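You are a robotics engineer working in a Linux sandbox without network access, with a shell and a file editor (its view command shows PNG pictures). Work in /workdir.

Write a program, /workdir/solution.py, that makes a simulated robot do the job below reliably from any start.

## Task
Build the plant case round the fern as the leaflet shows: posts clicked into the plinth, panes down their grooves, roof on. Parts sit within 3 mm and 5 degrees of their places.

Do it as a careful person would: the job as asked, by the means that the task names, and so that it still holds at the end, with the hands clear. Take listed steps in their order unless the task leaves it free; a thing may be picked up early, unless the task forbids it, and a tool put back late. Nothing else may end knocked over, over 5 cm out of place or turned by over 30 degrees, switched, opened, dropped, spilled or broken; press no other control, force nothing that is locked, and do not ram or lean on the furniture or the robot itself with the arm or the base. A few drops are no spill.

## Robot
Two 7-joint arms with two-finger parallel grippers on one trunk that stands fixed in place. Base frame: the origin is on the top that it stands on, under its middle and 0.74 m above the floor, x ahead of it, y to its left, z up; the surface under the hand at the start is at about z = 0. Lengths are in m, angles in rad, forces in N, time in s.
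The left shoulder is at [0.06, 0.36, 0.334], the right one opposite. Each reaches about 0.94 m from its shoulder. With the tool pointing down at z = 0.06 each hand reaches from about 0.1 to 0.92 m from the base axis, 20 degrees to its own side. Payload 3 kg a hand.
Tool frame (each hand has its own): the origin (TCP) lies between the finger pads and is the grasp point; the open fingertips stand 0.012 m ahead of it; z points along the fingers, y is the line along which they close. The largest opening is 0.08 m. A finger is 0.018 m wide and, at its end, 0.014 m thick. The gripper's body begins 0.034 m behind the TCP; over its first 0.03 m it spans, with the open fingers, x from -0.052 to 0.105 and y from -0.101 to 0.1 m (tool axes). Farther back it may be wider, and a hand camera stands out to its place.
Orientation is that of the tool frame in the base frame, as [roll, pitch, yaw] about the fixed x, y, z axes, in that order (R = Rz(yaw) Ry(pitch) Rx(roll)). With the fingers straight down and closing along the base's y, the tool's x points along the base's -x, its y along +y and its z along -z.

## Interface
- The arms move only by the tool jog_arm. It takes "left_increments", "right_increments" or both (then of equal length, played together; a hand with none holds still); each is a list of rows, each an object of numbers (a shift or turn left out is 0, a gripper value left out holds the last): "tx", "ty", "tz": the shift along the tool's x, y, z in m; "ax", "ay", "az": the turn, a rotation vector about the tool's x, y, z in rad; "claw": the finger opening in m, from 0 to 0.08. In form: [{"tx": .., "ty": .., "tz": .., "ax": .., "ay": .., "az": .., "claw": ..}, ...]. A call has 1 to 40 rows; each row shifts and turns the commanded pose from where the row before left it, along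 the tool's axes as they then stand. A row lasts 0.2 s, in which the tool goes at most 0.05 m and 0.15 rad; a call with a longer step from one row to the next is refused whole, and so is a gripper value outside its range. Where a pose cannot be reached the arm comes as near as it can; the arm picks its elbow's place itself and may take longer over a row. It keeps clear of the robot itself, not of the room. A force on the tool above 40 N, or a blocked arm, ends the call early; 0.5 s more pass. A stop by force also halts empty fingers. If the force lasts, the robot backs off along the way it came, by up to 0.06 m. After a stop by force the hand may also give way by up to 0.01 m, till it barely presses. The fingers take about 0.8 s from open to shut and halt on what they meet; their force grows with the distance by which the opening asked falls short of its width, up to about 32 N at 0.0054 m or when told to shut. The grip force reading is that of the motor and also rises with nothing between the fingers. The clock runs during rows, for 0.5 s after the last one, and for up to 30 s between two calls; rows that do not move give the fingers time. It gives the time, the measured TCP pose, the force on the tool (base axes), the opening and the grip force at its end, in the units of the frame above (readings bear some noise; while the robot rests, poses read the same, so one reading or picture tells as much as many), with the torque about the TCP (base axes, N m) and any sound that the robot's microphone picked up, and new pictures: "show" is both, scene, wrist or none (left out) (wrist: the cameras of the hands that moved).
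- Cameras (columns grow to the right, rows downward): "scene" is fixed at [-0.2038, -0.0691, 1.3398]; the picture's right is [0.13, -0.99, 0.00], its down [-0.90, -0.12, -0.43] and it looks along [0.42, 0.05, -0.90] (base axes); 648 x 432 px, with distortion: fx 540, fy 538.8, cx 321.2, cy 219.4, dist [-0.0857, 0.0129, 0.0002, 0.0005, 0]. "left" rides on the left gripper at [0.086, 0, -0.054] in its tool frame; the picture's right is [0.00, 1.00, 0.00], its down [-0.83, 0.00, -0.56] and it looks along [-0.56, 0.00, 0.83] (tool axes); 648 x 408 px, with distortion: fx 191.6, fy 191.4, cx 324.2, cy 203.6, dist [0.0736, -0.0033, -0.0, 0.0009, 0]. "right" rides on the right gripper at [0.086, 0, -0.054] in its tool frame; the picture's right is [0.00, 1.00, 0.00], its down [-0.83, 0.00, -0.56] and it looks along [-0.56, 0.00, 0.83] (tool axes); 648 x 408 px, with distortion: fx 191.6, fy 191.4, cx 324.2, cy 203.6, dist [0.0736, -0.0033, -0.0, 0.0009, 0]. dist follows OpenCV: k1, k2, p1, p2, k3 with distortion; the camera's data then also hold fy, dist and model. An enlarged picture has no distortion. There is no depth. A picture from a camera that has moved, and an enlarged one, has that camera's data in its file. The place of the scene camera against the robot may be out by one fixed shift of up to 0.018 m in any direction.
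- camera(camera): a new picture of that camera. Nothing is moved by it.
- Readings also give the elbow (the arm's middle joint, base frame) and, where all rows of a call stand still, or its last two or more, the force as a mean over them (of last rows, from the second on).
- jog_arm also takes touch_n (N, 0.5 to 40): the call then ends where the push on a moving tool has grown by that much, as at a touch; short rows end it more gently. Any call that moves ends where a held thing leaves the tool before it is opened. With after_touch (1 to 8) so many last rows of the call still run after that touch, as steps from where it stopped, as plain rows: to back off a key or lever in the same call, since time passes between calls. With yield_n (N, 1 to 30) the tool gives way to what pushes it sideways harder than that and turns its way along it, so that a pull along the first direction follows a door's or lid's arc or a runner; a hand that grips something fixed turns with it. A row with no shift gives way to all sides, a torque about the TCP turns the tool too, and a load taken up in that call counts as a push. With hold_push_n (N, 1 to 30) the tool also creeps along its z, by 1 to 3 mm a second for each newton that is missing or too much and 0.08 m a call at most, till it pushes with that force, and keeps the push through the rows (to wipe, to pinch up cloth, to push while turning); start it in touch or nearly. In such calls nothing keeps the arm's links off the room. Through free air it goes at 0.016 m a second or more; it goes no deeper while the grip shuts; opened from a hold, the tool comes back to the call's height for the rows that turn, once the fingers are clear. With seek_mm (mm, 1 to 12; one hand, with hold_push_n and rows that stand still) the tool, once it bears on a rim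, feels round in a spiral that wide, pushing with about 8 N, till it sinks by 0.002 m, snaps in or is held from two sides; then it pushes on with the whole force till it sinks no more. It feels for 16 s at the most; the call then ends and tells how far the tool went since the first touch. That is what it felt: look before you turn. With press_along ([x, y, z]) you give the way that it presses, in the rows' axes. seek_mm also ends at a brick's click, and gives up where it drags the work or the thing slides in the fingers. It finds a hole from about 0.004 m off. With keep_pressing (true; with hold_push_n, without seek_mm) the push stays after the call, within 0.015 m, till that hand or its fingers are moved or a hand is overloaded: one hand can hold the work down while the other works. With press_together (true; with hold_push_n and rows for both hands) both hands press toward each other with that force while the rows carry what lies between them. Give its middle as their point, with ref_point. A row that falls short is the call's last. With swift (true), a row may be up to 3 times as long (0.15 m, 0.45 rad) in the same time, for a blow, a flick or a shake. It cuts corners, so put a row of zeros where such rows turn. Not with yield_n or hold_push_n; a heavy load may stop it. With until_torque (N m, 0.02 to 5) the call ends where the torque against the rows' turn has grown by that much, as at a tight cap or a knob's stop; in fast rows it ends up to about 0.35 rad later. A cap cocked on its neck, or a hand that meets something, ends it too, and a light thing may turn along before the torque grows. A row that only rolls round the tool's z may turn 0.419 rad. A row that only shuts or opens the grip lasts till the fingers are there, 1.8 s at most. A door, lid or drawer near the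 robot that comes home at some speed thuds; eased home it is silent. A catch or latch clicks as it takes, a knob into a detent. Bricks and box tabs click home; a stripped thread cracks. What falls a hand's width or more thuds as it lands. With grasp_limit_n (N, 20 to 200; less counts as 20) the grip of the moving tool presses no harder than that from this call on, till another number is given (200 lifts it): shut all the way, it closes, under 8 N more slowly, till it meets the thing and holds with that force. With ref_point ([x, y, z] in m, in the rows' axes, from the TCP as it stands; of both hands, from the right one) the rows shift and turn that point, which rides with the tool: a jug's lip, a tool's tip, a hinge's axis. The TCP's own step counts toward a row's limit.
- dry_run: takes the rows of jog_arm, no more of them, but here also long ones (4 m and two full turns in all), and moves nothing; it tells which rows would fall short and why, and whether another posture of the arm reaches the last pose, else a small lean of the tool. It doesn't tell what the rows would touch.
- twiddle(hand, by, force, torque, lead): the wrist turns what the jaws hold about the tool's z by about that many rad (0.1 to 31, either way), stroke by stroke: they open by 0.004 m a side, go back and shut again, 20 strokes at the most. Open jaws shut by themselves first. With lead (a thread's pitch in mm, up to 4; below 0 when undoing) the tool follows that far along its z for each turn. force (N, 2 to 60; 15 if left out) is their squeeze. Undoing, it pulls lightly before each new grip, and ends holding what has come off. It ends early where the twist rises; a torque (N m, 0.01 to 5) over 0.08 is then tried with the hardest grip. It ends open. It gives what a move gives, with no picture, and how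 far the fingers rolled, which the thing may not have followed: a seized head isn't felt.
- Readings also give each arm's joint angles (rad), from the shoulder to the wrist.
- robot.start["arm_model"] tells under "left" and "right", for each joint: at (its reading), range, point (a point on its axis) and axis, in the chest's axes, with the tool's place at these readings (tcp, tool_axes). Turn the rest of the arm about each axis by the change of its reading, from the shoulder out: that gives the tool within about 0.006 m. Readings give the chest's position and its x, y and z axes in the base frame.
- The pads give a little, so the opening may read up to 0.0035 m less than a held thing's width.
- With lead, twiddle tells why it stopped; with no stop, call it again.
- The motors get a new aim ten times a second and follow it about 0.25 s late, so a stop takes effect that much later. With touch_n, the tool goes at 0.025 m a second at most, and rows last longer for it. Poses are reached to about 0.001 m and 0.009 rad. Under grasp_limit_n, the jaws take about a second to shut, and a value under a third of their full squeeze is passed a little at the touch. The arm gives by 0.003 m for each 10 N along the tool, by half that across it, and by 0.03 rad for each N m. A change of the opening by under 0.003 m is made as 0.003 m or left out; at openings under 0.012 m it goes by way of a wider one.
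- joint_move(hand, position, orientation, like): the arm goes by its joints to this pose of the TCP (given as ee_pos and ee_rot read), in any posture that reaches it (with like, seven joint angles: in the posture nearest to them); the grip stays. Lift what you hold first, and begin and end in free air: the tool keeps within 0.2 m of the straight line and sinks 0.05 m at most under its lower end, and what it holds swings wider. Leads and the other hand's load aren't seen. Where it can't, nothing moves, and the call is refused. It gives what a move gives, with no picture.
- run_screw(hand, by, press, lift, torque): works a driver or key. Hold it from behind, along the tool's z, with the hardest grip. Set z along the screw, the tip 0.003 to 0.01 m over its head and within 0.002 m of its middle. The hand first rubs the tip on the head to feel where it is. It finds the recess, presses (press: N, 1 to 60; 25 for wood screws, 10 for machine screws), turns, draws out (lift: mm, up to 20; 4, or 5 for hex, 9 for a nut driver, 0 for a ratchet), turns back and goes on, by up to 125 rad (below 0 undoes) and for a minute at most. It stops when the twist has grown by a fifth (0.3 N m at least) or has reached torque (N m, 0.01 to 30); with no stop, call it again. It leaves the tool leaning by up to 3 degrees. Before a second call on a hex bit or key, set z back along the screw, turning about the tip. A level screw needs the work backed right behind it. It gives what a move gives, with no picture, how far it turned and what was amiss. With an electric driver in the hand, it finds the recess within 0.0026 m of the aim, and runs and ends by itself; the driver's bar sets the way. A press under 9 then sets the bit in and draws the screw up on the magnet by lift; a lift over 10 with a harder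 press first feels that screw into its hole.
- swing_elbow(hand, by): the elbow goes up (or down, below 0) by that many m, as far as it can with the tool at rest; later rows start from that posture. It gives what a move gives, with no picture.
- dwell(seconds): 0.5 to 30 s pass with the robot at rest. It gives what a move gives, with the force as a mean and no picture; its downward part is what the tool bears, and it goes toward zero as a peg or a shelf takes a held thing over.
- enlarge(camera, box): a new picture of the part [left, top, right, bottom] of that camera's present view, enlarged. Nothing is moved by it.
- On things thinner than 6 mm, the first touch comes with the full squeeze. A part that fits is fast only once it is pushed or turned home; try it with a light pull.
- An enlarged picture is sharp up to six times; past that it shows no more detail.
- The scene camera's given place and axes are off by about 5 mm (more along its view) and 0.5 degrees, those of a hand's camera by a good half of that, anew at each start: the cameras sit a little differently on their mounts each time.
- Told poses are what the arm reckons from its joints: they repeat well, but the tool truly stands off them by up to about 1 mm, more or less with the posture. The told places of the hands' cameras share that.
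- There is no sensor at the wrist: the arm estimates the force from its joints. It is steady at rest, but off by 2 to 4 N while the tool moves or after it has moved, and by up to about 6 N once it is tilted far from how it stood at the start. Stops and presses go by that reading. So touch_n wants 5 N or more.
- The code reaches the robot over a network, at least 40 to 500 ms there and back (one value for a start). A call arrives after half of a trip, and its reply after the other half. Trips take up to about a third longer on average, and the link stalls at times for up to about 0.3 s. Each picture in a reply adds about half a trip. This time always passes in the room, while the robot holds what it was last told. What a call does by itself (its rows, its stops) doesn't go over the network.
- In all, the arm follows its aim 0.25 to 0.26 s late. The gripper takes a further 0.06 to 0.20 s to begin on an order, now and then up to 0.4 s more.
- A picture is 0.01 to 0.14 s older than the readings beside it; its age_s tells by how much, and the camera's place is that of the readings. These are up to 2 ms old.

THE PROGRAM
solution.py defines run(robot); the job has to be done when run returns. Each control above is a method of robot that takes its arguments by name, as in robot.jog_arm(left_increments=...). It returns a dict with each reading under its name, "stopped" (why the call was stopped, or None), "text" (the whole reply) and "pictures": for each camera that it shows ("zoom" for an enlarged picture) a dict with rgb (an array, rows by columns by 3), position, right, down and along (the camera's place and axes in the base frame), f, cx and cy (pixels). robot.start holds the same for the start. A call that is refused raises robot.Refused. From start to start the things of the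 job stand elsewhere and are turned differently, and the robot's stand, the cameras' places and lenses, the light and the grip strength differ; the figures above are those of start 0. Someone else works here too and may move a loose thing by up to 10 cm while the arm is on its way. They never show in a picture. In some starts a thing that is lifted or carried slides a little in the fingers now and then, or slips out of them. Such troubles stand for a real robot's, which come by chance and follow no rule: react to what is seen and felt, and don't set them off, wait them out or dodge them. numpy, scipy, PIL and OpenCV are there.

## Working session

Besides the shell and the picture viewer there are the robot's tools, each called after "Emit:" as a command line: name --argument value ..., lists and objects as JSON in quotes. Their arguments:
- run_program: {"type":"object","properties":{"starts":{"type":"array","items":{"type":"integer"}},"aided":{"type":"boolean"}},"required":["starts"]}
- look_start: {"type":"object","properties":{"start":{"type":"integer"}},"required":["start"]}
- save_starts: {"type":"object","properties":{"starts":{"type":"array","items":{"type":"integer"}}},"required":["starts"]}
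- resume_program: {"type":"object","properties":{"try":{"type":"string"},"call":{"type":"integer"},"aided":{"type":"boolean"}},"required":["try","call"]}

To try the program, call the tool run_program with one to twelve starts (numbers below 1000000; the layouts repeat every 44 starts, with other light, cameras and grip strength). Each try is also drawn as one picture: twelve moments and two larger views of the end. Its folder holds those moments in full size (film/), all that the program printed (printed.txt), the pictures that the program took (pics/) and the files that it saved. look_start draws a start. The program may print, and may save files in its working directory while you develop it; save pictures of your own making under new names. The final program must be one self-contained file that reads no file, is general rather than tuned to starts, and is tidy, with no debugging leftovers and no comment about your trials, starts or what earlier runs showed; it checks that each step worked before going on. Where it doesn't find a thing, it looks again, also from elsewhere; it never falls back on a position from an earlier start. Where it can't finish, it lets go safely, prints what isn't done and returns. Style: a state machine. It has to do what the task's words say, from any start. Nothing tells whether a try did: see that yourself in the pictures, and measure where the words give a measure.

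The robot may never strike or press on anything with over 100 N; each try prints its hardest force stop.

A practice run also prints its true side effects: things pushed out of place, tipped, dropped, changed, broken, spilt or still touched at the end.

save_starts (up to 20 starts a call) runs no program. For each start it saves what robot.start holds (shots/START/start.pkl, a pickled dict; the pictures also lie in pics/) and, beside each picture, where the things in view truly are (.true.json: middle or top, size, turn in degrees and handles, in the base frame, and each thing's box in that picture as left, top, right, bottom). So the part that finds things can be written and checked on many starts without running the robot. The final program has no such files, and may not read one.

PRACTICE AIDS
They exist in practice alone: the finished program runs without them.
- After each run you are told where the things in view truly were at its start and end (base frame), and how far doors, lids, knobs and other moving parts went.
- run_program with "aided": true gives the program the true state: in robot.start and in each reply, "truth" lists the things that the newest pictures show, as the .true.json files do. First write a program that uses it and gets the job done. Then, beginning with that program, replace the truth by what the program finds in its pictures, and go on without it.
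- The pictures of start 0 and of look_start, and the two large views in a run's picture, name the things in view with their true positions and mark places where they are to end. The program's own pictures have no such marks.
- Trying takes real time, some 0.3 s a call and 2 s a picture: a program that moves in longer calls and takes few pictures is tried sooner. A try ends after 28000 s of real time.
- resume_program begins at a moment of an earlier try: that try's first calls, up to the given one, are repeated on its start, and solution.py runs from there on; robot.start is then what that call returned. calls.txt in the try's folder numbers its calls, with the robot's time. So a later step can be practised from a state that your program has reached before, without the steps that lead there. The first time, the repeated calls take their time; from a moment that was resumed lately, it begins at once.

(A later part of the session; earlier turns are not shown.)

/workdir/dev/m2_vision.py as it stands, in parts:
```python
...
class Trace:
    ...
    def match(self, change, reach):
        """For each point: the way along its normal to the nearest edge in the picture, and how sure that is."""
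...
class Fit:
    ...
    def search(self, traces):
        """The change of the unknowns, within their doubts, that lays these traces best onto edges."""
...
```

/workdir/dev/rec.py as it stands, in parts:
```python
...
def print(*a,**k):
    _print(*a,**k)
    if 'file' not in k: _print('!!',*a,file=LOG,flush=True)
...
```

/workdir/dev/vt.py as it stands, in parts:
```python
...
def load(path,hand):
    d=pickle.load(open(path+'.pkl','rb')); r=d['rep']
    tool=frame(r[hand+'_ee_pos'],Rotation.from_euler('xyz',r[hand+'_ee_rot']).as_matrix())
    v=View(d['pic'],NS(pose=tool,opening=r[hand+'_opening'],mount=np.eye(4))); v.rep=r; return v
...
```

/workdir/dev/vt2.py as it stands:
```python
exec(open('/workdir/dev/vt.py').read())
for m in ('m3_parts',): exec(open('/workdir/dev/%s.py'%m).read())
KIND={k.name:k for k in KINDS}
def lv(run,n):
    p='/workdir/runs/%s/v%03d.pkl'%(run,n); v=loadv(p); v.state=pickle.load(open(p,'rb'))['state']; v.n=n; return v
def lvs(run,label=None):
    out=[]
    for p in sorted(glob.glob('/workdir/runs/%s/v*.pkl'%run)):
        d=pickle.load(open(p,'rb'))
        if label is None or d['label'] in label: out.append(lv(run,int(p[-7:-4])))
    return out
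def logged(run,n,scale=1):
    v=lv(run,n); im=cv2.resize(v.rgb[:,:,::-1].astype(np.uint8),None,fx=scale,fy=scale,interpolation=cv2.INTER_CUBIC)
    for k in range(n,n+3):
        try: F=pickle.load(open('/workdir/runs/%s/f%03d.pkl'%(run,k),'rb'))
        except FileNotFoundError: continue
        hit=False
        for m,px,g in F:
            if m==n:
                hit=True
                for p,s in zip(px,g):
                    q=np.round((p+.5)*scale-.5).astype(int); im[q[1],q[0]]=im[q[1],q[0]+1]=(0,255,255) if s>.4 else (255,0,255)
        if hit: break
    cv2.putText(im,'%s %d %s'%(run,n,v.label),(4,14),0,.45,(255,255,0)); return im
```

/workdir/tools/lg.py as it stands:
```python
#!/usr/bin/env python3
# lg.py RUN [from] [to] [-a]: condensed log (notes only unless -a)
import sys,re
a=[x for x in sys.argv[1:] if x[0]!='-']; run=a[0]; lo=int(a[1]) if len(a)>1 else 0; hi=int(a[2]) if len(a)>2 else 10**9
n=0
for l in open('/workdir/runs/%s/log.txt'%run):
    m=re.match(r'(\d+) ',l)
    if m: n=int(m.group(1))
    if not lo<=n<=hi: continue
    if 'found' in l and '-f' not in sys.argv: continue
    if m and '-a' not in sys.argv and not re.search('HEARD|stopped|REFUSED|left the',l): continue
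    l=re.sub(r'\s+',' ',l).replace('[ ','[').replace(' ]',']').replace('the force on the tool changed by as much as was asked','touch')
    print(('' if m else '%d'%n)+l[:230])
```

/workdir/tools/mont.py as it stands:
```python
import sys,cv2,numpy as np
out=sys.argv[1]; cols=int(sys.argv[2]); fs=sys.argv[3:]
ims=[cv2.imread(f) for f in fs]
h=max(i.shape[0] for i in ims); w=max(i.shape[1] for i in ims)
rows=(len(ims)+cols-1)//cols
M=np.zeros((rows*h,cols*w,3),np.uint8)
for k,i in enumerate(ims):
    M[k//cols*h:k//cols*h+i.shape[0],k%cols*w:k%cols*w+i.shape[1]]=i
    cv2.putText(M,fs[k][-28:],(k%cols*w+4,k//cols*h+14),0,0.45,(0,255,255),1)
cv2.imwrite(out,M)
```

```bash
cd /workdir; python3 tools/lg.py 025_start0 77 135 | grep -v "truth slate" | cut -c1-250 | head -60
```

```text
79 # check <case [353.5 -64. 0.2] rot [0.06 -0.06 81.47] sup 0.56/68> <post [400.4 -152. 8.] rot [-0.11 -0.42 171.58] sup 0.62/68> [0.5 -0. 1.] rot [-0.05 -0.36 0.11] 
79 truth corner post [0.402, -0.152, 0.082] yaw 172.0 tilt 0 mine-true [-1.1 -0.2 1.] yaw 171.6 tilt 0.4 
79 # plan post right 1.3069 [0. 0. 122.] rot [180. -20. 180.] 
86 # sight <post [240.2 209.5 11.1] rot [0.11 0.3 -93.23] sup 0.66/0> 
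86 truth corner post [0.239, 0.21, 0.087] yaw -93.0 tilt 0 mine-true [1. -0.9 -0.9] yaw -93.2 tilt 0.3 
92 carry_over joi right t 191.8 [0.355, 0.1106, 0.203] [3.03, -0.236, 0.737] F [-0.6, -0.7, 0.4] o 0.0 {'e': '-69.8 104.6 -96.2'} stopped (right hand): the held thing left the tool 
92!! carry_over: the right arm was stopped on its way 
114 # case <case [354.9 -62.8 0.1] rot [-0.04 -0.03 81.17] sup 0.32/60> 0.7008 
114 # case <case [354.9 -62.8 -0.] rot [-0.03 -0.04 81.15] sup 0.33/60> 0.7005 
114 truth hipped roof [0.471, 0.28, 0.047] yaw -99.0 tilt 0 mine-true [-1.8 1.6 -0.1] yaw 81.3 tilt 0.2 
114 truth hipped roof [0.471, 0.28, 0.047] yaw -99.0 tilt 0 mine-true [-83. 187.3 3.1] yaw 79.5 tilt 0.5 
114 truth hipped roof [0.471, 0.28, 0.047] yaw -99.0 tilt 0 mine-true [-60.9 196.7 -1.3] yaw 83.3 tilt 0.5 
114 truth corner post [0.247, 0.35, 0.087] yaw -93.0 tilt 0 mine-true [-1. 0.4 -0.8] yaw -2.1 tilt 0.1 
114 truth corner post [0.243, 0.28, 0.087] yaw -93.0 tilt 0 mine-true [-0.8 1.2 -0.9] yaw -7.7 tilt 0.3 
114 truth corner post [0.402, -0.152, 0.082] yaw 172.0 tilt 0 mine-true [-23. -175.5 3.] yaw 23.4 tilt 0.2 
114 truth corner post [0.247, 0.35, 0.087] yaw -93.0 tilt 0 mine-true [-15.5 170.8 -2.1] yaw 0.1 tilt 0.6 
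114 truth corner post [0.402, -0.152, 0.082] yaw 172.0 tilt 0 mine-true [33.7 -155.1 3.] yaw 19.4 tilt 0.1 
114 truth long pane [0.434, -0.375, 0.075] yaw -90.0 tilt 1 mine-true [-0.3 1.5 -0.7] yaw 90.1 tilt 0.5 
114 truth long pane [0.489, -0.375, 0.075] yaw -90.0 tilt 1 mine-true [-0.1 1.7 -1.6] yaw 90.0 tilt 0.8 
114 truth long pane [0.434, -0.375, 0.075] yaw -90.0 tilt 1 mine-true [-56.3 -11.9 -0.7] yaw 87.5 tilt 0.3 
114 truth long pane [0.434, -0.375, 0.075] yaw -90.0 tilt 1 mine-true [-111.1 -19.6 -0.7] yaw 90.4 tilt 0.2 
114 truth long pane [0.434, -0.375, 0.075] yaw -90.0 tilt 1 mine-true [-55.4 21.1 -0.8] yaw 90.2 tilt 0.3 
114 truth long pane [0.434, -0.375, 0.075] yaw -90.0 tilt 1 mine-true [-110.8 20.3 -1.] yaw 90.2 tilt 0.6 
114 truth short pane [0.379, -0.375, 0.075] yaw -90.0 tilt 1 mine-true [-0.3 1.4 -0.8] yaw 90.1 tilt 0.4 
114 truth short pane [0.324, -0.375, 0.075] yaw -90.0 tilt 1 mine-true [-1.2 0.9 -1.1] yaw 90.4 tilt 0.5 
114 truth short pane [0.379, -0.375, 0.075] yaw -90.0 tilt 1 mine-true [109.9 22.1 -1.6] yaw 90.1 tilt 0.8 
114 truth short pane [0.379, -0.375, 0.075] yaw -90.0 tilt 1 mine-true [54.9 -18.5 -1.1] yaw 90.0 tilt 0.9 
114 truth short pane [0.379, -0.375, 0.075] yaw -90.0 tilt 1 mine-true [55. 21.3 -0.9] yaw 91.2 tilt 0.3 
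114 truth short pane [0.379, -0.375, 0.075] yaw -90.0 tilt 1 mine-true [109.6 -22. -1.4] yaw 90.9 tilt 0.5 
114 truth corner post [0.413, 0.143, 0.018] yaw 81.0 tilt 90 mine-true [-0.3 2.3 -7.7] yaw -81.0 tilt 89.9 
114 truth corner post [0.413, 0.143, 0.018] yaw 81.0 tilt 90 mine-true [-39.4 -6. 2.7] yaw -178.3 tilt 96.9 
114 truth corner post [0.247, 0.35, 0.087] yaw -93.0 tilt 0 mine-true [-210.9 247.4 -72.2] yaw 69.1 tilt 89.4 
114 # plan post left 8.1038 [-11. 0. 28.] rot [-0. 90. 0.] 
120 # sight <post [341. 130.8 15.] rot [-85.47 80.45 -76.91] sup 0.54/0> 
120 truth corner post [0.413, 0.143, 0.018] yaw 81.0 tilt 90 mine-true [2.1 -0.9 -2.] yaw -76.9 tilt 89.2 
122 # sight <post [339.9 131.3 16.4] rot [-87.64 82.16 -79.1] sup 0.55/0> 
122 truth corner post [0.413, 0.143, 0.018] yaw 81.0 tilt 90 mine-true [1.1 -0.6 -1.2] yaw -79.1 tilt 89.7 
126 # plan post right 11.9333 [-8. 0. 110.] rot [180. 52. 180.] 
133 # plan post left 4.4429 [-5. 0. 80.] rot [-0. 90. 0.] 
```

```bash
cd /workdir && grep -n "left the tool\|thud" runs/025_*/log.txt | cut -c1-330; ls runs/025_start2/s*.pkl runs/025_start0/s*.pkl | xargs -n1 basename | tr '\n' ' '
```

```text
runs/025_start0/log.txt:216:92 carry_over joi right t 191.8 [0.355, 0.1106, 0.203] [3.03, -0.236, 0.737] F [-0.6, -0.7, 0.4] o 0.0 {'e': '-69.8 104.6 -96.2'} stopped (right hand): the held thing left the tool 
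runs/025_start0/log.txt:2192:1337 give_up jog left t 2120.5 [0.3396, 0.191, 0.0474] [-3.094, -0.675, 1.547] F [0.8, -1.5, 0.8] o 0.04 {'e': '-0.6 -0.2 -0.1'}  HEARD thud
runs/025_start2/log.txt:269:118 carry_over joi right t 213.7 [0.408, 0.1043, 0.2359] [3.093, -0.19, -0.511] F [0.5, 0.1, -0.1] o 0.0 {'e': '-27.8 88.9 -63.9'} stopped (right hand): the held thing left the tool 
s031.pkl s059.pkl s079.pkl s114.pkl s133.pkl s148.pkl start.pkl s031.pkl s055.pkl s081.pkl s105.pkl s139.pkl s169.pkl s202.pkl s208.pkl s228.pkl s256.pkl s277.pkl s285.pkl s305.pkl s326.pkl s347.pkl s368.pkl s389.pkl s392.pkl start.pkl 
```

```bash
cd /workdir && cat > tools/lg.py <<'EOF'
#!/usr/bin/env python3
# lg.py RUN [from] [to] [-a]: condensed log (notes only unless -a); -f shows survey finds; -c shows case truth
import sys,re
a=[x for x in sys.argv[1:] if x[0]!='-']; run=a[0]; lo=int(a[1]) if len(a)>1 else 0; hi=int(a[2]) if len(a)>2 else 10**9
n=0; skip=False
for l in open('/workdir/runs/%s/log.txt'%run):
    m=re.match(r'(\d+) ',l)
    if m: n=int(m.group(1))
    if not lo<=n<=hi: continue
    if not l.startswith('    truth'): skip='# found' in l and '-f' not in sys.argv
    if skip or 'truth slate' in l and '-c' not in sys.argv: continue
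    if m and '-a' not in sys.argv and not re.search('HEARD|stopped|REFUSED|left the',l): continue
    l=re.sub(r'\s+',' ',l).replace('[ ','[').replace(' ]',']').replace('the force on the tool changed by as much as was asked','touch')
    if '-c' not in sys.argv: l=re.sub(r'<case \[[^]]*\] rot \[[^]]*\] (sup [^>]*)>',r'<case \1>',l)
    print(('' if m else '%d'%n)+l[:230])
EOF
python3 tools/lg.py 025_start0 86 93 -a;  python3 tools/lg.py 025_start0 126 200 | head -48
```

```text
86 sight enlarge {'camera': 'right', 'box': [252, 181, 386, 265]} 
86 # sight <post [240.2 209.5 11.1] rot [0.11 0.3 -93.23] sup 0.66/0> 
86 truth corner post [0.239, 0.21, 0.087] yaw -93.0 tilt 0 mine-true [1. -0.9 -0.9] yaw -93.2 tilt 0.3 
87 sight jog right t 181.9 [0.2403, 0.2091, 0.2031] [3.14, -0.351, 1.515] F [-0.9, 1.6, 0.1] o 0.04 {'touch_n': 10, 'e': '0.4 0.2 0.0'} 
88 take jog right t 185.6 [0.24, 0.2087, 0.1337] [3.14, -0.351, 1.515] F [-0.9, 0.1, -0.2] o 0.04 {'touch_n': 8, 'e': '0.1 -0.2 0.6'} 
89 take jog right t 186.9 [0.2401, 0.2087, 0.1334] [3.14, -0.351, 1.515] F [-0.9, 0.1, -0.2] o 0.0181 {'e': '0.2 -0.2 0.3'} 
90 take jog right t 188.8 [0.2398, 0.2087, 0.1831] [3.14, -0.349, 1.515] F [-1.4, 1.0, -0.4] o 0.0181 {'e': '-0.1 -0.2 0.0'} 
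91 carry_over joi right t 191.0 [0.356, 0.1103, 0.2037] [3.03, -0.238, 0.735] F [-0.4, -0.9, 0.0] o 0.0113 {'e': '1.0 -0.2 0.7'} 
92 carry_over joi right t 191.8 [0.355, 0.1106, 0.203] [3.03, -0.236, 0.737] F [-0.6, -0.7, 0.4] o 0.0 {'e': '-69.8 104.6 -96.2'} stopped (right hand): the held thing left the tool 
92!! carry_over: the right arm was stopped on its way 
93 recover jog right t 193.2 [0.355, 0.1105, 0.2029] [3.03, -0.236, 0.737] F [-0.5, -0.7, 0.4] o 0.04 {'e': '0.0 -0.1 -0.1'} 
126 # plan post right 11.9333 [-8. 0. 110.] rot [180. 52. 180.] 
133 # plan post left 4.4429 [-5. 0. 80.] rot [-0. 90. 0.] 
137 # sight <post [219.7 -77.4 9.9] rot [90.02 87.13 179.96] sup 0.57/0> 
137 truth corner post [0.22, -0.003, 0.009] yaw -90.0 tilt 90 mine-true [-0.2 0.6 0.9] yaw 180.0 tilt 90.0 
141 # plan post left 10.7962 [-7.8 0. 126.] rot [180. 45. 180.] 
142 lay_aside joint_move REFUSED it found no way there; nothing moved {'position': array([0.24, -0.01, 0.25]), 'like': array([1.33, -0.28, -0.22, 2.6 , -0.02, 0.85, -3.59])} from [0.26 0.28 0.74 2.7 -0.52 0.3 -3.22] 
146 lay_aside jog left t 328.0 [0.3405, 0.2353, 0.0231] [3.14, -0.002, 1.566] F [0.2, -0.4, 3.9] o 0.0174 {'touch_n': 5, 'e': '0.5 0.3 12.6'} stopped in row 8 (left hand): touch 
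148 # plan post left 10.8755 [-7.8 0. 126.] rot [180. 45. 180.] 
151 # sight <post [338.8 316.4 15.4] rot [-25.29 85.86 -114.73] sup 0.59/0> 
151 truth corner post [0.34, 0.241, 0.018] yaw 96.0 tilt 90 mine-true [-0.4 0.5 2.3] yaw -114.7 tilt 86.3 
158 # both <case sup 0.47/9> <post held [83.4 0.3 94.8] rot [-179.84 -44.93 179.95] sup 0.50/16> 
158 truth corner post [0.427, 0.005, 0.253] yaw 83.0 tilt 4 mine-true [0. 1.6 -0.4] yaw -98.8 tilt 0.2 
162 # both <case sup 0.61/32> <post held [83.2 -0.2 94.9] rot [179.87 -44.79 -179.99] sup 0.50/35> 
162 truth corner post [0.423, 0.005, 0.104] yaw 84.0 tilt 4 mine-true [0.1 1.6 -0.6] yaw -97.9 tilt 0.2 
166 # hover <post held [83.2 -0.2 94.9] rot [179.87 -44.79 -179.99] sup 0.50/35> [0.0298 0.147 -0.1704] 
166 truth corner post [0.425, 0.004, 0.102] yaw 83.0 tilt 4 mine-true [0. 1.8 -0.4] yaw -98.5 tilt 0.4 
167 enter jog left t 366.7 [0.4263, 0.0124, 0.147] [-3.138, 0.776, 1.426] F [1.2, -2.5, 3.3] o 0.0174 {'touch_n': 6, 'e': '0.5 -0.6 8.1'} stopped in row 5 (left hand): touch 
167 # entered 0.0018 
168 click jog left t 368.5 [0.4265, 0.0125, 0.147] [-3.14, 0.776, 1.426] F [1.1, -2.0, 2.5] o 0.0174 {'touch_n': 18, 'e': '0.7 -0.5 16.0'} stopped in row 5 (left hand): touch 
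169 click jog left t 370.6 [0.4273, 0.012, 0.1468] [-3.138, 0.782, 1.424] F [1.6, -1.8, 3.2] o 0.0174 {'touch_n': 26, 'e': '1.5 -1.0 15.8'} stopped in row 7 (left hand): touch 
170 click jog left t 373.1 [0.4273, 0.0129, 0.1464] [-3.138, 0.785, 1.424] F [2.3, -1.3, 1.9] o 0.0174 {'touch_n': 32, 'e': '1.5 -0.1 15.6'} stopped in row 8 (left hand): touch 
170 # pressed 0.0127 
176 # both <case sup 0.59/32> <post held [84.4 -1.2 93.8] rot [179.72 -45.59 179.62] sup 0.45/36> 
176 truth corner post [0.425, 0.005, 0.104] yaw 83.0 tilt 6 mine-true [-0.6 1.3 -1.5] yaw -98.3 tilt 1.3 
180 # both <case sup 0.58/32> <post held [84.5 -1.4 93.6] rot [179.99 -45.69 179.33] sup 0.47/36> 
180 truth corner post [0.425, 0.004, 0.105] yaw 83.0 tilt 4 mine-true [-0.1 2.1 -1.6] yaw -98.1 tilt 0.1 
185 # hover <post held [84.5 -1.4 93.6] rot [179.99 -45.69 179.33] sup 0.47/36> [0.5105 0.6671 -1.0573] 
185 truth corner post [0.425, 0.005, 0.102] yaw 83.0 tilt 4 mine-true [-0. 1.8 -1.1] yaw -98.1 tilt 0.1 
186 enter jog left t 392.8 [0.4264, 0.0145, 0.1465] [3.128, 0.796, 1.412] F [1.7, -1.7, 3.3] o 0.0174 {'touch_n': 6, 'e': '1.0 -0.2 6.6'} stopped in row 6 (left hand): touch 
186 # entered 0.0024 
187 click jog left t 394.6 [0.4265, 0.0143, 0.1464] [3.129, 0.796, 1.412] F [1.6, -0.9, 3.4] o 0.0174 {'touch_n': 18, 'e': '1.1 -0.4 15.9'} stopped in row 5 (left hand): touch 
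188 click jog left t 396.8 [0.4262, 0.0143, 0.1462] [3.129, 0.801, 1.41] F [2.9, -2.2, 2.7] o 0.0174 {'touch_n': 26, 'e': '0.8 -0.4 15.8'} stopped in row 7 (left hand): touch 
189 click jog left t 399.3 [0.4263, 0.0141, 0.146] [3.128, 0.801, 1.417] F [1.0, -2.8, 3.3] o 0.0174 {'touch_n': 32, 'e': '0.9 -0.6 15.8'} stopped in row 8 (left hand): touch 
189 # pressed 0.0122 
195 # both <case sup 0.58/32> <post held [86. -1.5 92.1] rot [-179.33 -46.62 178.32] sup 0.48/38> 
195 truth corner post [0.425, 0.005, 0.105] yaw 82.0 tilt 6 mine-true [-0.1 1.4 -1.4] yaw -97.9 tilt 1.4 
199 # both <case sup 0.60/32> <post held [85.9 -0.9 92.4] rot [-177.71 -46.48 176.2] sup 0.55/41> 
199 truth corner post [0.426, 0.005, 0.105] yaw 81.0 tilt 4 mine-true [0. 0.9 -1.9] yaw -96.9 tilt 0.2 
```

```bash
cd /workdir && python3 tools/lg.py 025_start2 112 118 -a; python3 tools/lg.py 025_start2 119 300 | head -60
```

```text
112 sight enlarge {'camera': 'right', 'box': [252, 184, 391, 271]} 
112 # sight <post [243.3 270.6 11.5] rot [-0.11 0.23 -84.9] sup 0.69/0> 
112 truth corner post [0.245, 0.271, 0.087] yaw -85.0 tilt 0 mine-true [-1.5 -0.7 -0.5] yaw -84.9 tilt 0.3 
113 sight jog right t 202.9 [0.2437, 0.2703, 0.2034] [-3.138, -0.352, 1.658] F [-0.7, 1.2, -0.5] o 0.04 {'touch_n': 10, 'e': '0.1 0.2 -0.1'} 
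114 take jog right t 206.3 [0.2432, 0.2706, 0.1341] [-3.136, -0.352, 1.658] F [-0.6, 0.8, 1.1] o 0.04 {'touch_n': 8, 'e': '-0.4 0.5 0.6'} 
115 take jog right t 207.5 [0.2433, 0.2705, 0.134] [-3.138, -0.352, 1.658] F [-0.2, 0.9, 1.2] o 0.0181 {'e': '-0.3 0.4 0.5'} 
116 take jog right t 209.2 [0.2439, 0.2705, 0.1842] [-3.138, -0.352, 1.658] F [0.0, 0.2, 0.1] o 0.0181 {'e': '0.3 0.4 0.7'} 
117 carry_over joi right t 212.1 [0.3786, 0.1519, 0.2095] [3.068, -0.115, 0.061] F [-0.8, 0.4, -0.2] o 0.0181 {'e': '0.3 -0.2 0.6'} 
118 carry_over joi right t 213.7 [0.408, 0.1043, 0.2359] [3.093, -0.19, -0.511] F [0.5, 0.1, -0.1] o 0.0 {'e': '-27.8 88.9 -63.9'} stopped (right hand): the held thing left the tool 
118!! carry_over: the right arm was stopped on its way 
139 # case <case sup 0.36/73> 0.7377 
139 # case <case sup 0.36/73> 0.7431 
139 # plan post left 5.4206 [-11. 0. 80.] rot [-0. 90. 0.] 
145 # sight <post [390. 75.5 9.6] rot [88.85 85.89 92.25] sup 0.41/0> 
145 truth corner post [0.465, 0.081, 0.009] yaw -87.0 tilt 90 mine-true [-0.1 -1.1 0.7] yaw 92.3 tilt 89.9 
149!! lay_aside: there is no place to put the post down 
159 # case <case sup 0.44/89> 0.6830 
159 # case <case sup 0.44/89> 0.6819 
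159 # plan post right 12.7330 [-8. 0. 110.] rot [180. 52. 180.] 
167 lay_aside jog left t 327.5 [0.18, 0.1255, 0.0239] [-3.14, -0.002, -1.571] F [-0.1, -1.8, -1.9] o 0.0172 {'touch_n': 5, 'e': '-0.0 0.5 7.3'} stopped in row 9 (left hand): touch 
169 # plan post right 4.6017 [-5. 0. 80.] rot [-0. 90. 0.] 
177 # sight <post [177.9 43.1 10.2] rot [92.29 86.62 -177.75] sup 0.64/0> 
177 truth corner post [0.18, 0.119, 0.009] yaw 0.0 tilt 90 mine-true [-2.1 -0.9 1.] yaw -177.8 tilt 90.1 
179 take jog right t 353.3 [0.1786, 0.123, 0.0226] [3.086, -0.002, -1.572] F [-1.8, 0.0, 1.6] o 0.04 {'touch_n': 8, 'e': '0.4 -0.1 7.6'} stopped in row 8 (right hand): touch 
180 take jog right t 354.4 [0.1786, 0.123, 0.0226] [3.086, -0.002, -1.572] F [-1.6, -0.6, 1.9] o 0.0399 {'touch_n': 8, 'e': '0.4 -0.1 7.6'} stopped in row 1 (right hand): touch 
180!! take: the hand met something at the post 
202 # case <case sup 0.35/74> 0.7099 
202 # case <case sup 0.35/74> 0.7130 
202 # plan post left 11.9264 [-11. 0. 125.] rot [-0. 90. 0.] 
208 # sight <post [175.7 41.3 3.1] rot [66.46 66.53 154.74] sup 0.51/0> 
208 truth corner post [0.18, 0.119, 0.009] yaw 0.0 tilt 90 mine-true [0.2 -3.8 6.] yaw 154.7 tilt 80.8 
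208!! the post has to be taken in another way 
208!! approach: no arm can take the post 
228 # case <case sup 0.35/86> 0.7387 
228 # case <case sup 0.35/86> 0.7387 
228 # plan post right 1.5905 [0. 0. 124.] rot [180. -40. 180.] 
231 # sight <post [237.5 340. 11.4] rot [-0.12 0.19 5.17] sup 0.65/0> 
231 truth corner post [0.239, 0.341, 0.087] yaw -85.0 tilt 0 mine-true [-1.2 -0.8 -0.6] yaw 5.2 tilt 0.2 
233 # sight <post [238.4 340.4 12.1] rot [-0.21 -0.2 4.97] sup 0.61/0> 
233 truth corner post [0.239, 0.341, 0.087] yaw -85.0 tilt 0 mine-true [-0.9 -0.3 0.1] yaw 5.0 tilt 0.3 
240 # both <case sup 0.57/44> <post held [-79.3 0.6 95.3] rot [179.82 39.65 179.76] sup 0.56/28> 
240 truth corner post [0.436, 0.014, 0.252] yaw -1.0 tilt 0 mine-true [-1.5 -0.1 0.6] yaw 89.4 tilt 0.2 
244 # both <case sup 0.55/60> <post held [-80.4 0.6 94.4] rot [179.85 40.33 -179.98] sup 0.53/33> 
244 truth corner post [0.436, 0.016, 0.103] yaw -1.0 tilt 0 mine-true [-1.4 0.2 1.] yaw 88.5 tilt 0.3 
249 # hover <post held [-80.4 0.6 94.4] rot [179.85 40.33 -179.98] sup 0.53/33> [-0.5518 0.2402 0.7428] 
249 truth corner post [0.436, 0.014, 0.101] yaw -1.0 tilt 0 mine-true [-1.7 0.7 1.] yaw 88.5 tilt 0.3 
250 # entered 0.0104 
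251 click jog right t 509.1 [0.4363, 0.0151, 0.133] [3.14, -0.7, -1.595] F [-1.1, -0.9, 2.0] o 0.0181 {'touch_n': 18, 'e': '1.0 1.2 13.6'} stopped in row 7 (right hand): touch 
252 click jog right t 511.2 [0.4357, 0.0152, 0.132] [3.14, -0.702, -1.595] F [-2.8, -2.0, 2.1] o 0.0181 {'touch_n': 26, 'e': '0.4 1.3 15.0'} stopped in row 7 (right hand): touch HEARD snap 
256 # check <case sup 0.64/65> <post [434.7 16.3 8.2] rot [-0.1 -0.28 88.39] sup 0.66/56> [0.8 0.1 0.4] rot [-0.03 -0.31 -0.45] 
256 truth corner post [0.436, 0.015, 0.082] yaw -2.0 tilt 0 mine-true [-1.5 1. 1.2] yaw 88.4 tilt 0.3 
256!! approach: no post is to be seen 
277 # case <case sup 0.36/101> 0.7340 
277 # case <case sup 0.36/101> 0.7304 
277 # plan post left 12.1262 [11. 0. 28.] rot [0. -90. 0.] 
283 # sight <post [178.4 43.7 9.1] rot [-86.05 -70.4 -3.96] sup 0.52/0> 
283 truth corner post [0.18, 0.119, 0.009] yaw 0.0 tilt 90 mine-true [-1.3 -0.3 1.8] yaw -4.0 tilt 88.7 
285 # sight <post [178.1 46.5 10.2] rot [-90.01 -65.91 0.21] sup 0.53/0> 
285 truth corner post [0.18, 0.119, 0.009] yaw 0.0 tilt 90 mine-true [-2.2 2.5 1.2] yaw 0.2 tilt 90.0 
285!! the post has to be taken in another way 
285!! approach: no arm can take the post 
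```

```bash
cd /workdir; cat tools/held.py; python3 tools/held.py '025_*' | awk '{print}' | cut -c1-150 | head -5;  python3 - <<'EOF'
import json,glob,collections
N=collections.defaultdict(list)
for i in range(44):
    seen={}
    for c in ['scene','left','right']:
        for t in json.load(open(f'/workdir/shots/{i}/pics/000_{c}.true.json'))['things']: seen[t['name']]=t
    for k,t in seen.items(): N[k].append(t)
import numpy as np
for k,v in N.items():
    C=np.array([t['centre'] for t in v]); print(k,len(v),C.min(0),C.max(0),v[0].get('size'))
EOF
```

```text
#!/usr/bin/env python3
# held.py RUNGLOB: per carried part: true middle minus nominal (part axes, mm), true tilt; and my errors at the hover
exec(open('/workdir/dev/vt2.py').read())
import re,os
NM={'fern':'potted button fern','post':'corner post','roof':'hipped roof','long pane':'long pane','short pane':'short pane'}
for run in sorted(glob.glob('/workdir/runs/'+sys.argv[1])):
    out=[]; prev=None
    for p in sorted(glob.glob(run+'/v*.pkl')):
        d=pickle.load(open(p,'rb'))
        if d['label']=='carry_over' and d['state']['part']:
            n,pose,held=d['state']['part']; r=d['rep']; h=d['hand']; k=KIND[n]
            tool=frame(r[h+'_ee_pos'],Rotation.from_euler('xyz',r[h+'_ee_rot']).as_matrix()); c=carry(tool@pose,[0,0,k.size[2]/2])
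            T=[t for t in r.get('truth',[]) if t['name']==NM[n]]
            if T:
                t=min(T,key=lambda t:np.linalg.norm(t['centre']-c)); X=unit(tool[:3,0]*[1,1,0]); e=(t['centre']-c)@np.array([X,np.cross(UP,X),UP]).T*1000
                tilt=180-lean_of(inverse(pose))/DEG
                out.append('%s%s%s(%.0f) %s/%d%s'%(n[:2],h[0].upper(),p[-7:-4],tilt,','.join('%.0f'%x for x in e),t['tilt'],' <<<' if np.abs(e).max()>2.6 or t['tilt']>2 else ''))
    print(run[14:],' | '.join(out))
025_start0 feR046(65) -0,-0,0/0 | poL072(20) 0,-1,-24/0 <<< | poL073(52) 15,5,10/28 <<< | poL087(48) 15,0,9/30 <<< | poL197(54) 9,-0,6/22 <<< | poL211
025_start10 feR044(65) 2,-1,1/0 | poL067(20) 1,-0,-0/0 | poR094(0) 1,-1,0/1 | poR115(20) -0,1,1/1 | poL143(40) -0,1,-1/0 | loR173(0) -2,-1,-1/0 | loR2
025_start11 feR046(65) 1,-0,-0/0 | poL069(20) 0,-0,-0/0 | poR098(0) -0,-1,0/1 | poR121(40) 1,-0,-1/0 | poL148(40) 0,-0,-1/1 | loR177(0) -1,-1,-1/0 | l
025_start13 feR044(65) -0,0,1/1 | poL069(20) -0,0,-0/0 | poL094(40) -1,-0,-0/0 | poR119(40) 0,1,0/0 | poL156(40) -2,1,-0/0 | loR186(0) 0,-0,-1/0 | loR
025_start14 feR058(65) 1,-1,-2/0 | poR081(0) -2,-0,1/0 | poL109(40) -1,-1,0/0 | poL135(40) -1,0,-0/0 | poL160(40) 0,0,0/0 | loR187(0) -2,-0,0/0 | loR2
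slate plinth 44 [ 0.264 -0.105  0.015] [0.418 0.107 0.015] [0.194, 0.154, 0.03]
potted button fern 36 [ 0.066 -0.339  0.027] [ 0.302 -0.082  0.06 ] [0.055, 0.055, 0.101]
long pane 44 [ 0.383 -0.375  0.075] [ 0.434 -0.225  0.075] [0.149, 0.008, 0.131]
short pane 44 [ 0.328 -0.375  0.075] [ 0.379 -0.225  0.075] [0.109, 0.008, 0.131]
hipped roof 44 [0.326 0.173 0.047] [0.506 0.44  0.047] [0.188, 0.148, 0.076]
corner post 44 [0.197 0.125 0.087] [0.265 0.295 0.087] [0.018, 0.018, 0.15]
case leaflet 44 [ 0.59  -0.094  0.133] [0.648 0.08  0.133] [0.42, 0.193, 0.265]
potted snake plant 44 [0.602 0.485 0.289] [0.653 0.635 0.289] [0.156, 0.171, 0.578]
right case parts board 41 [ 0.32  -0.375  0.019] [ 0.37  -0.225  0.019] [0.3, 0.32, 0.037]
left case parts board 41 [0.311 0.234 0.014] [0.37  0.402 0.014] [0.3, 0.32, 0.027]
yellow cloth 21 [0.397 0.548 0.025] [0.448 0.698 0.025] None
```

```bash
cd /workdir && sed -i "s/    print(run\[14:\],' | '.join(out))/    print(run[14:],len(out),' | '.join(o for o in out if '<<<' in o or '-v' in sys.argv))/" tools/held.py && python3 tools/held.py '025_*' | cut -c1-260; ls runs/025_start2/film | head -20; python3 tools/mont.py view/m1.png 2 runs/025_start2/film/$(ls runs/025_start2/film | sed -n 4p) runs/025_start2/film/$(ls runs/025_start2/film | sed -n 7p) runs/025_start0/film/$(ls runs/025_start0/film | sed -n 2p) runs/025_start0/film/$(ls runs/025_start0/film | sed -n 3p)
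```

```text
025_start0 15 poL072(20) 0,-1,-24/0 <<< | poL073(52) 15,5,10/28 <<< | poL087(48) 15,0,9/30 <<< | poL197(54) 9,-0,6/22 <<< | poL211(47) 14,-0,5/27 <<< | poL331(55) 12,-0,10/26 <<< | poL158(45) -2,-0,0/4 <<< | poL275(48) -0,-0,3/5 <<< | poL395(49) 0,-0,3/7 <<< |
025_start10 10 
025_start11 10 
025_start13 10 
025_start14 10 
025_start2 4 
025_start24 10 shL249(0) 0,0,-4/0 <<<
025_start4 10 
025_start41 10 
025_start7 11 feR080(65) 1,-0,1/3 <<<
025_start8 10 
025_start9 10 
00_0s.png
01_32s.png
02_60s.png
03_110s.png
04_141s.png
05_175s.png
06_220s.png
07_293s.png
08_368s.png
09_528s.png
10_659s.png
11_806s.png
```

View /workdir/view/m1.png

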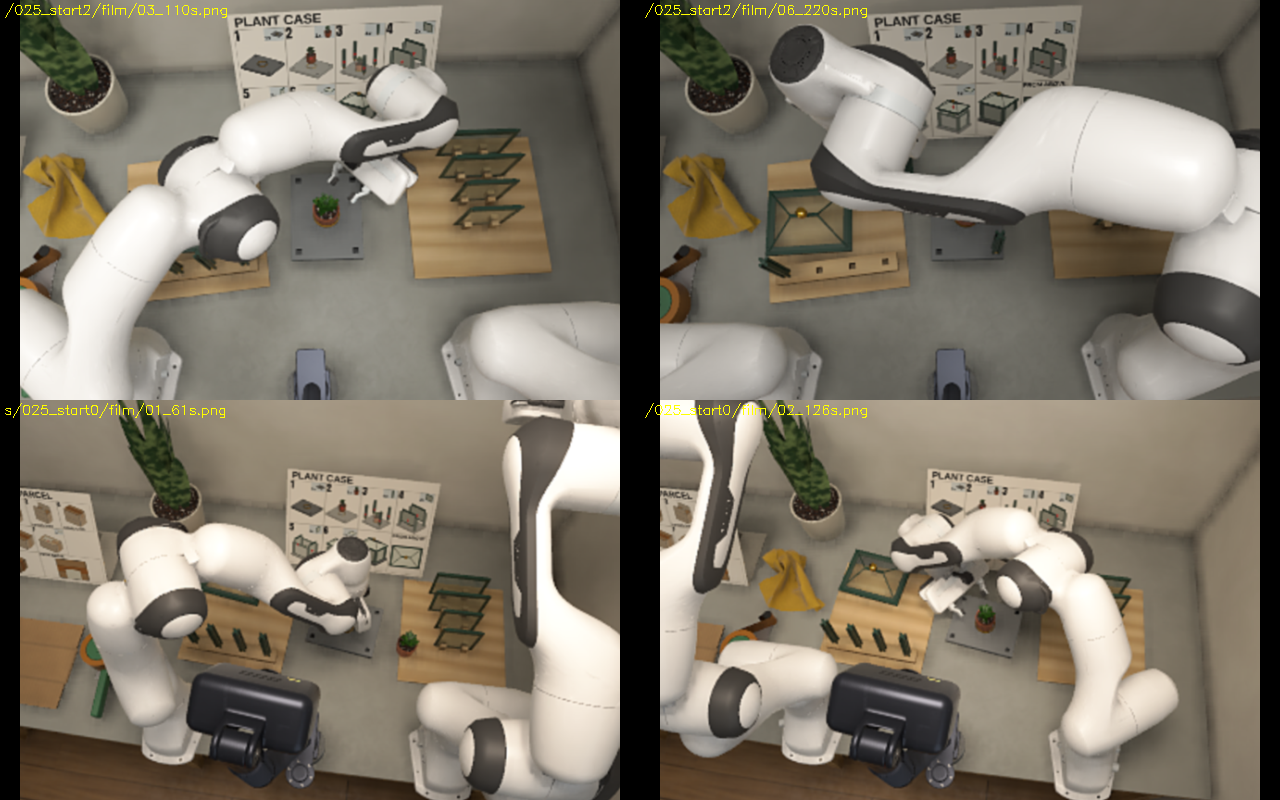

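```bash
cd /workdir && python3 tools/lg.py 025_start2 200 390 -f | grep "found.*post\|!!" | cut -c1-150 | head -60
```

```text
202 # found 0.7488 <post [239.2 341.3 10.6] rot [0.13 -0.19 4.94] sup 0.33/0> 
202 # found 0.4395 <post [77.5 478.3 10.1] rot [-0.02 0.09 39.01] sup 0.09/0> 
202 # found 0.4359 <post [436.3 -304.1 9.7] rot [-0.15 -0.34 26.82] sup 0.24/0> 
202 # found 0.4214 <post [481.2 -306.4 9.3] rot [-0.13 -0.35 40.43] sup 0.28/0> 
202 # found 0.6857 <post [147.7 560.4 17.8] rot [-88.51 80. 93.11] sup 0.13/0> 
202 # found 0.6666 <post [182.6 195.5 9.5] rot [-87.43 78.46 -177.54] sup 0.47/0> 
202 # found 0.6029 <post [-30.9 587.5 22.3] rot [84.52 87.45 87.92] sup 0.18/0> 
208!! the post has to be taken in another way 
208!! approach: no arm can take the post 
228 # found 0.8058 <post [237.8 340.4 10.] rot [-0.06 -0.21 -7.06] sup 0.32/0> 
228 # found 0.4790 <post [434.6 -308.1 10.1] rot [-0.09 -0.1 31.35] sup 0.29/0> 
228 # found 0.4635 <post [77.3 482.9 10.] rot [-0.06 0.1 28.36] sup 0.02/0> 
228 # found 0.4128 <post [379. -329.2 10.1] rot [-0.32 -0.11 38.05] sup 0.34/0> 
228 # found 0.7019 <post [-29.6 589.9 13.] rot [65.98 86.71 68.15] sup 0.18/0> 
228 # found 0.6020 <post [151.2 557. 27.2] rot [-113.94 82.42 67.72] sup 0.12/0> 
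228 # found 0.5974 <post [21.3 551.7 12.7] rot [-25.64 87.65 13.46] sup 0.05/0> 
256!! approach: no post is to be seen 
277 # found 0.5014 <post [437.3 -302.4 10.] rot [0.05 0.11 -24.67] sup 0.26/0> 
277 # found 0.4155 <post [87.4 453. 10.] rot [0.01 0.32 26.74] sup 0.05/0> 
277 # found 0.5933 <post [151.5 648.5 35.5] rot [163.91 84.69 22.57] sup 0.05/0> 
277 # found 0.5911 <post [141.6 573.6 2.6] rot [-65.42 84.24 120.79] sup 0.14/0> 
277 # found 0.5677 <post [180.9 44.4 7.5] rot [76.24 81.01 165.78] sup 0.42/0> 
285!! the post has to be taken in another way 
285!! approach: no arm can take the post 
305 # found 0.5769 <post [458.3 -389.7 10.] rot [0. -0.39 32.52] sup 0.16/0> 
305 # found 0.4909 <post [380.8 -328.9 10.] rot [0.05 0.1 -1.97] sup 0.20/0> 
305 # found 0.4472 <post [436.8 -304.8 9.7] rot [-0.03 -0.14 31.6] sup 0.22/0> 
305 # found 0.7167 <post [577.3 -430.8 15.3] rot [-175.56 86.84 98.02] sup 0.19/0> 
305 # found 0.6442 <post [-7.7 608.9 8.9] rot [-5.61 84.74 -22.] sup 0.09/0> 
305 # found 0.6429 <post [579.3 -565. 17.3] rot [0.05 85.45 97.54] sup 0.20/0> 
305!! approach: no post is to be seen 
326 # found 0.7843 <post [468.6 -398. 10.1] rot [0.03 -0.14 21.33] sup 0.19/0> 
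326 # found 0.4856 <post [434.1 -309.1 10.1] rot [-0.46 -0.08 -0.36] sup 0.35/0> 
326 # found 0.4608 <post [461.8 -370.5 9.8] rot [-0.04 -0.18 27.69] sup 0.14/0> 
326 # found 0.6382 <post [22.8 548.1 12.5] rot [-27.71 86.6 14.59] sup 0.04/0> 
326 # found 0.6293 <post [151.9 545.6 33.4] rot [-168.3 81.38 0.91] sup 0.09/0> 
326 # found 0.6036 <post [579.5 -427.3 24.5] rot [-77.55 89.04 47.39] sup 0.19/0> 
326!! approach: no post is to be seen 
347 # found 0.4970 <post [438.7 -307. 10.] rot [0.17 -0.25 30.15] sup 0.29/0> 
347 # found 0.4750 <post [461.7 -391.6 9.6] rot [-0.03 -0.24 29.19] sup 0.14/0> 
347 # found 0.4172 <post [480.4 -305.6 9.7] rot [0.24 -0.2 -43.19] sup 0.24/0> 
347 # found 0.6872 <post [576.6 -454.4 14.] rot [157.3 86.05 67.94] sup 0.15/0> 
347 # found 0.6498 <post [-15.3 606. 6.2] rot [-5.5 81.07 -13.74] sup 0.15/0> 
347 # found 0.5960 <post [145.2 668.7 29.4] rot [165.95 79.36 37.15] sup 0.05/0> 
347!! approach: no post is to be seen 
368 # found 0.4592 <post [431.9 -300.3 9.9] rot [0.26 -0.1 12.96] sup 0.24/0> 
368 # found 0.4435 <post [179.1 492.5 10.5] rot [-0.09 0.07 29.67] sup 0.06/0> 
368 # found 0.4253 <post [480.2 -305.7 9.9] rot [0.31 -0.14 -44.] sup 0.27/0> 
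368 # found 0.7043 <post [-23.7 574. 15.1] rot [139.72 86.96 140.57] sup 0.14/0> 
368 # found 0.6189 <post [144.7 665.1 23.8] rot [152.42 85.63 15.28] sup 0.04/0> 
368 # found 0.5879 <post [119.5 599.3 16.5] rot [-124.35 85.68 57.15] sup 0.17/0> 
368!! approach: no post is to be seen 
389 # found 0.4777 <post [429.4 -311.2 9.7] rot [0.07 0.18 42.95] sup 0.20/0> 
389 # found 0.4440 <post [467.9 -291.3 10.5] rot [-0.01 -0.33 44.32] sup 0.28/0> 
389 # found 0.4385 <post [121.8 471.6 10.1] rot [0.16 -0.04 -29.64] sup 0.03/0> 
389 # found 0.5917 <post [182.2 207.3 11.7] rot [-89.1 77.76 -178.8] sup 0.37/0> 
389 # found 0.5833 <post [153.3 657.7 18.7] rot [144.95 86.8 2.22] sup 0.05/0> 
389 # found 0.5814 <post [140.5 575.5 2.6] rot [-46.17 86.79 138.13] sup 0.14/0> 
```

```bash
cd /workdir && python3 tools/lg.py 025_start41 30 95 | grep -v "# case" | cut -c1-200 | head -40; python3 tools/lg.py 025_start24 30 60 | grep -v "# case" | cut -c1-200 | head -20; python3 tools/lg.py 025_start7 55 82 | grep -v "# case" | cut -c1-220 | head -30
```

```text
31 # calibrated left <case sup 0.67/110> [0.1 1.1 3.6] rot [-0.1 0.11 0.03] 
31 # plan fern left 17.7513 [0. 0. 81.] rot [180. -22. 180.] 
32!! the left arm has no free way 
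32!! approach: no arm can take the fern 
52 # plan fern left 34.1651 [0. 0. 81.] rot [180. -22. 180.] 
55!! the left arm has no free way 
55 # plan fern left 50.2548 [0. 0. 81.] rot [180. -22. 180.] 
56!! the left arm has no free way 
56 # plan fern left 67.1299 [0. 0. 81.] rot [180. -22. 180.] 
57!! the left arm has no free way 
57 # plan fern left 83.6001 [0. 0. 81.] rot [180. -22. 180.] 
58!! the left arm has no free way 
58 # plan fern left 100.2104 [0. 0. 81.] rot [180. -22. 180.] 
59!! the left arm has no free way 
59!! approach: no arm can take the fern 
78 # plan fern left 116.6095 [0. 0. 81.] rot [180. -22. 180.] 
81!! the left arm has no free way 
81 # plan fern left 132.9651 [0. 0. 81.] rot [180. -22. 180.] 
82!! the left arm has no free way 
82 # plan fern left 147.5786 [0. 0. 81.] rot [180. -22. 180.] 
86 # sight <fern [222.9 -338.6 9.4] rot [-0.02 0.11 -45.] sup 0.55/0> 
86 truth potted button fern [0.224, -0.339, 0.06] yaw 113.0 tilt 0 mine-true [-1. 0.4 -0.1] yaw -45.0 tilt 0.1 
93 # both <case sup 0.47/18> <fern held [-30.3 -0. 75.1] rot [180. 22. 180.] sup 0.57/17> 
93 truth potted button fern [0.384, -0.048, 0.122] yaw 126.0 tilt 0 mine-true [-0.1 0.1 0.3] yaw -32.0 tilt 0.1 
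31 # calibrated left <case sup 0.62/120> [-1.3 -2.5 -0.8] rot [-0.16 -0.07 -0.02] 
31 # plan fern right 4.0541 [0. 0. 42.] rot [180. -65. 180.] 
38 # sight <fern [66. -171.4 -0.5] rot [-0.1 -0. 15.] sup 0.59/0> 
38 truth potted button fern [0.066, -0.172, 0.051] yaw -71.0 tilt 0 mine-true [0. 0.7 -1.] yaw 15.0 tilt 0.1 
46 # both <case sup 0.20/5> <fern held [-38.1 0. 17.8] rot [180. 65. 180.] sup 0.14/5> 
46 truth potted button fern [0.367, -0.038, 0.123] yaw -7.0 tilt 0 mine-true [0.4 0.2 -0.6] yaw 79.0 tilt 0.0 
49 # both <case sup 0.42/13> <fern held [-38.1 0. 17.8] rot [180. 65. 180.] sup 0.13/5> 
49 truth potted button fern [0.366, -0.038, 0.087] yaw -7.0 tilt 0 mine-true [0. 0.1 -1.] yaw 79.0 tilt 0.0 
51 # hover <fern held [-38.1 0. 17.8] rot [180. 65. 180.] sup 0.13/5> [-0.2756 -0.0407 0.4365] 
51 truth potted button fern [0.366, -0.038, 0.085] yaw -7.0 tilt 0 mine-true [0.1 -0.1 -0.7] yaw 79.0 tilt 0.0 
52 enter jog right t 100.8 [0.3662, -0.0383, 0.0633] [3.141, -1.135, -1.763] F [-0.5, 0.3, -1.3] o 0.0545 {'touch_n': 6, 'e': '-0.2 -0.2 2.4'} stopped in row 8 (right hand): touch 
52 # entered 0.0081 
52 # lowered -0.0005 
56 # check <case sup 0.43/38> <fern [365.5 -36.6 21.3] rot [0.19 -0.78 78.95] sup 0.59/52> [1.2 1.3 -0.3] rot [0.15 -0.78 0.] 
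56 truth potted button fern [0.366, -0.038, 0.073] yaw -7.0 tilt 0 mine-true [-0.5 0.7 -1.2] yaw 79.0 tilt 0.8 
56 # plan post right 1.2907 [0. 0. 122.] rot [180. 0. 180.] 
60 # sight <post [213.6 180.5 11.8] rot [0.07 0.3 89.87] sup 0.48/0> 
60 truth corner post [0.215, 0.18, 0.087] yaw -90.0 tilt 0 mine-true [-1.3 0.9 -0.2] yaw 89.9 tilt 0.3 
56 # both <case sup 0.55/8> <fern held [-38.1 0. 17.8] rot [180. 65. 180.] sup 0.02/1> 
56 truth potted button fern [0.389, -0.082, 0.123] yaw 25.0 tilt 0 mine-true [-0.2 0.9 -0.3] yaw 58.4 tilt 0.2 
59 # both <case sup 0.61/12> <fern held [-38.1 0. 17.7] rot [180. 65. 180.] sup 0.01/1> 
59 truth potted button fern [0.388, -0.082, 0.086] yaw 25.0 tilt 0 mine-true [0.5 0.2 0.6] yaw 58.4 tilt 0.2 
61 # hover <fern held [-38.1 0. 17.7] rot [180. 65. 180.] sup 0.01/1> [-0.0554 -0.0841 0.4508] 
61 truth potted button fern [0.388, -0.082, 0.085] yaw 25.0 tilt 0 mine-true [0.5 -0. -0.1] yaw 58.3 tilt 0.2 
62 enter jog left t 140.4 [0.3882, -0.082, 0.064] [3.136, -1.134, -2.119] F [3.1, 1.0, 5.1] o 0.0539 {'touch_n': 6, 'e': '-0.3 -0.0 2.5'} stopped in row 8 (left hand): touch 
62 # entered 0.0079 
62 # lowered -0.0003 
66 # check <case sup 0.64/48> <fern [388. -80.2 22.3] rot [1.41 -2.56 58.27] sup 0.67/53> [1.3 1.3 -0.3] rot [1.38 -2.57 -0.] 
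66 truth potted button fern [0.388, -0.082, 0.073] yaw 25.0 tilt 0 mine-true [-0.2 -0.8 -0.3] yaw 58.3 tilt 2.9 
66!! the fern does not sit well 
66 # plan fern right 1.7929 [0. 0. 42.] rot [180. -65. 180.] 
74 # sight <fern [386.9 -78.8 21.4] rot [1.5 -2.33 88.32] sup 0.59/53> 
74 truth potted button fern [0.388, -0.082, 0.073] yaw 25.0 tilt 0 mine-true [0.1 1.1 -1.2] yaw 88.3 tilt 2.8 
80 # both <case sup 0.43/8> <fern held [-38.1 0. 17.8] rot [-180. 65. -180.] sup 0.10/6> 
80 truth potted button fern [0.388, -0.083, 0.124] yaw 10.0 tilt 3 mine-true [0.4 1.3 -0.7] yaw 73.7 tilt 0.2 
```

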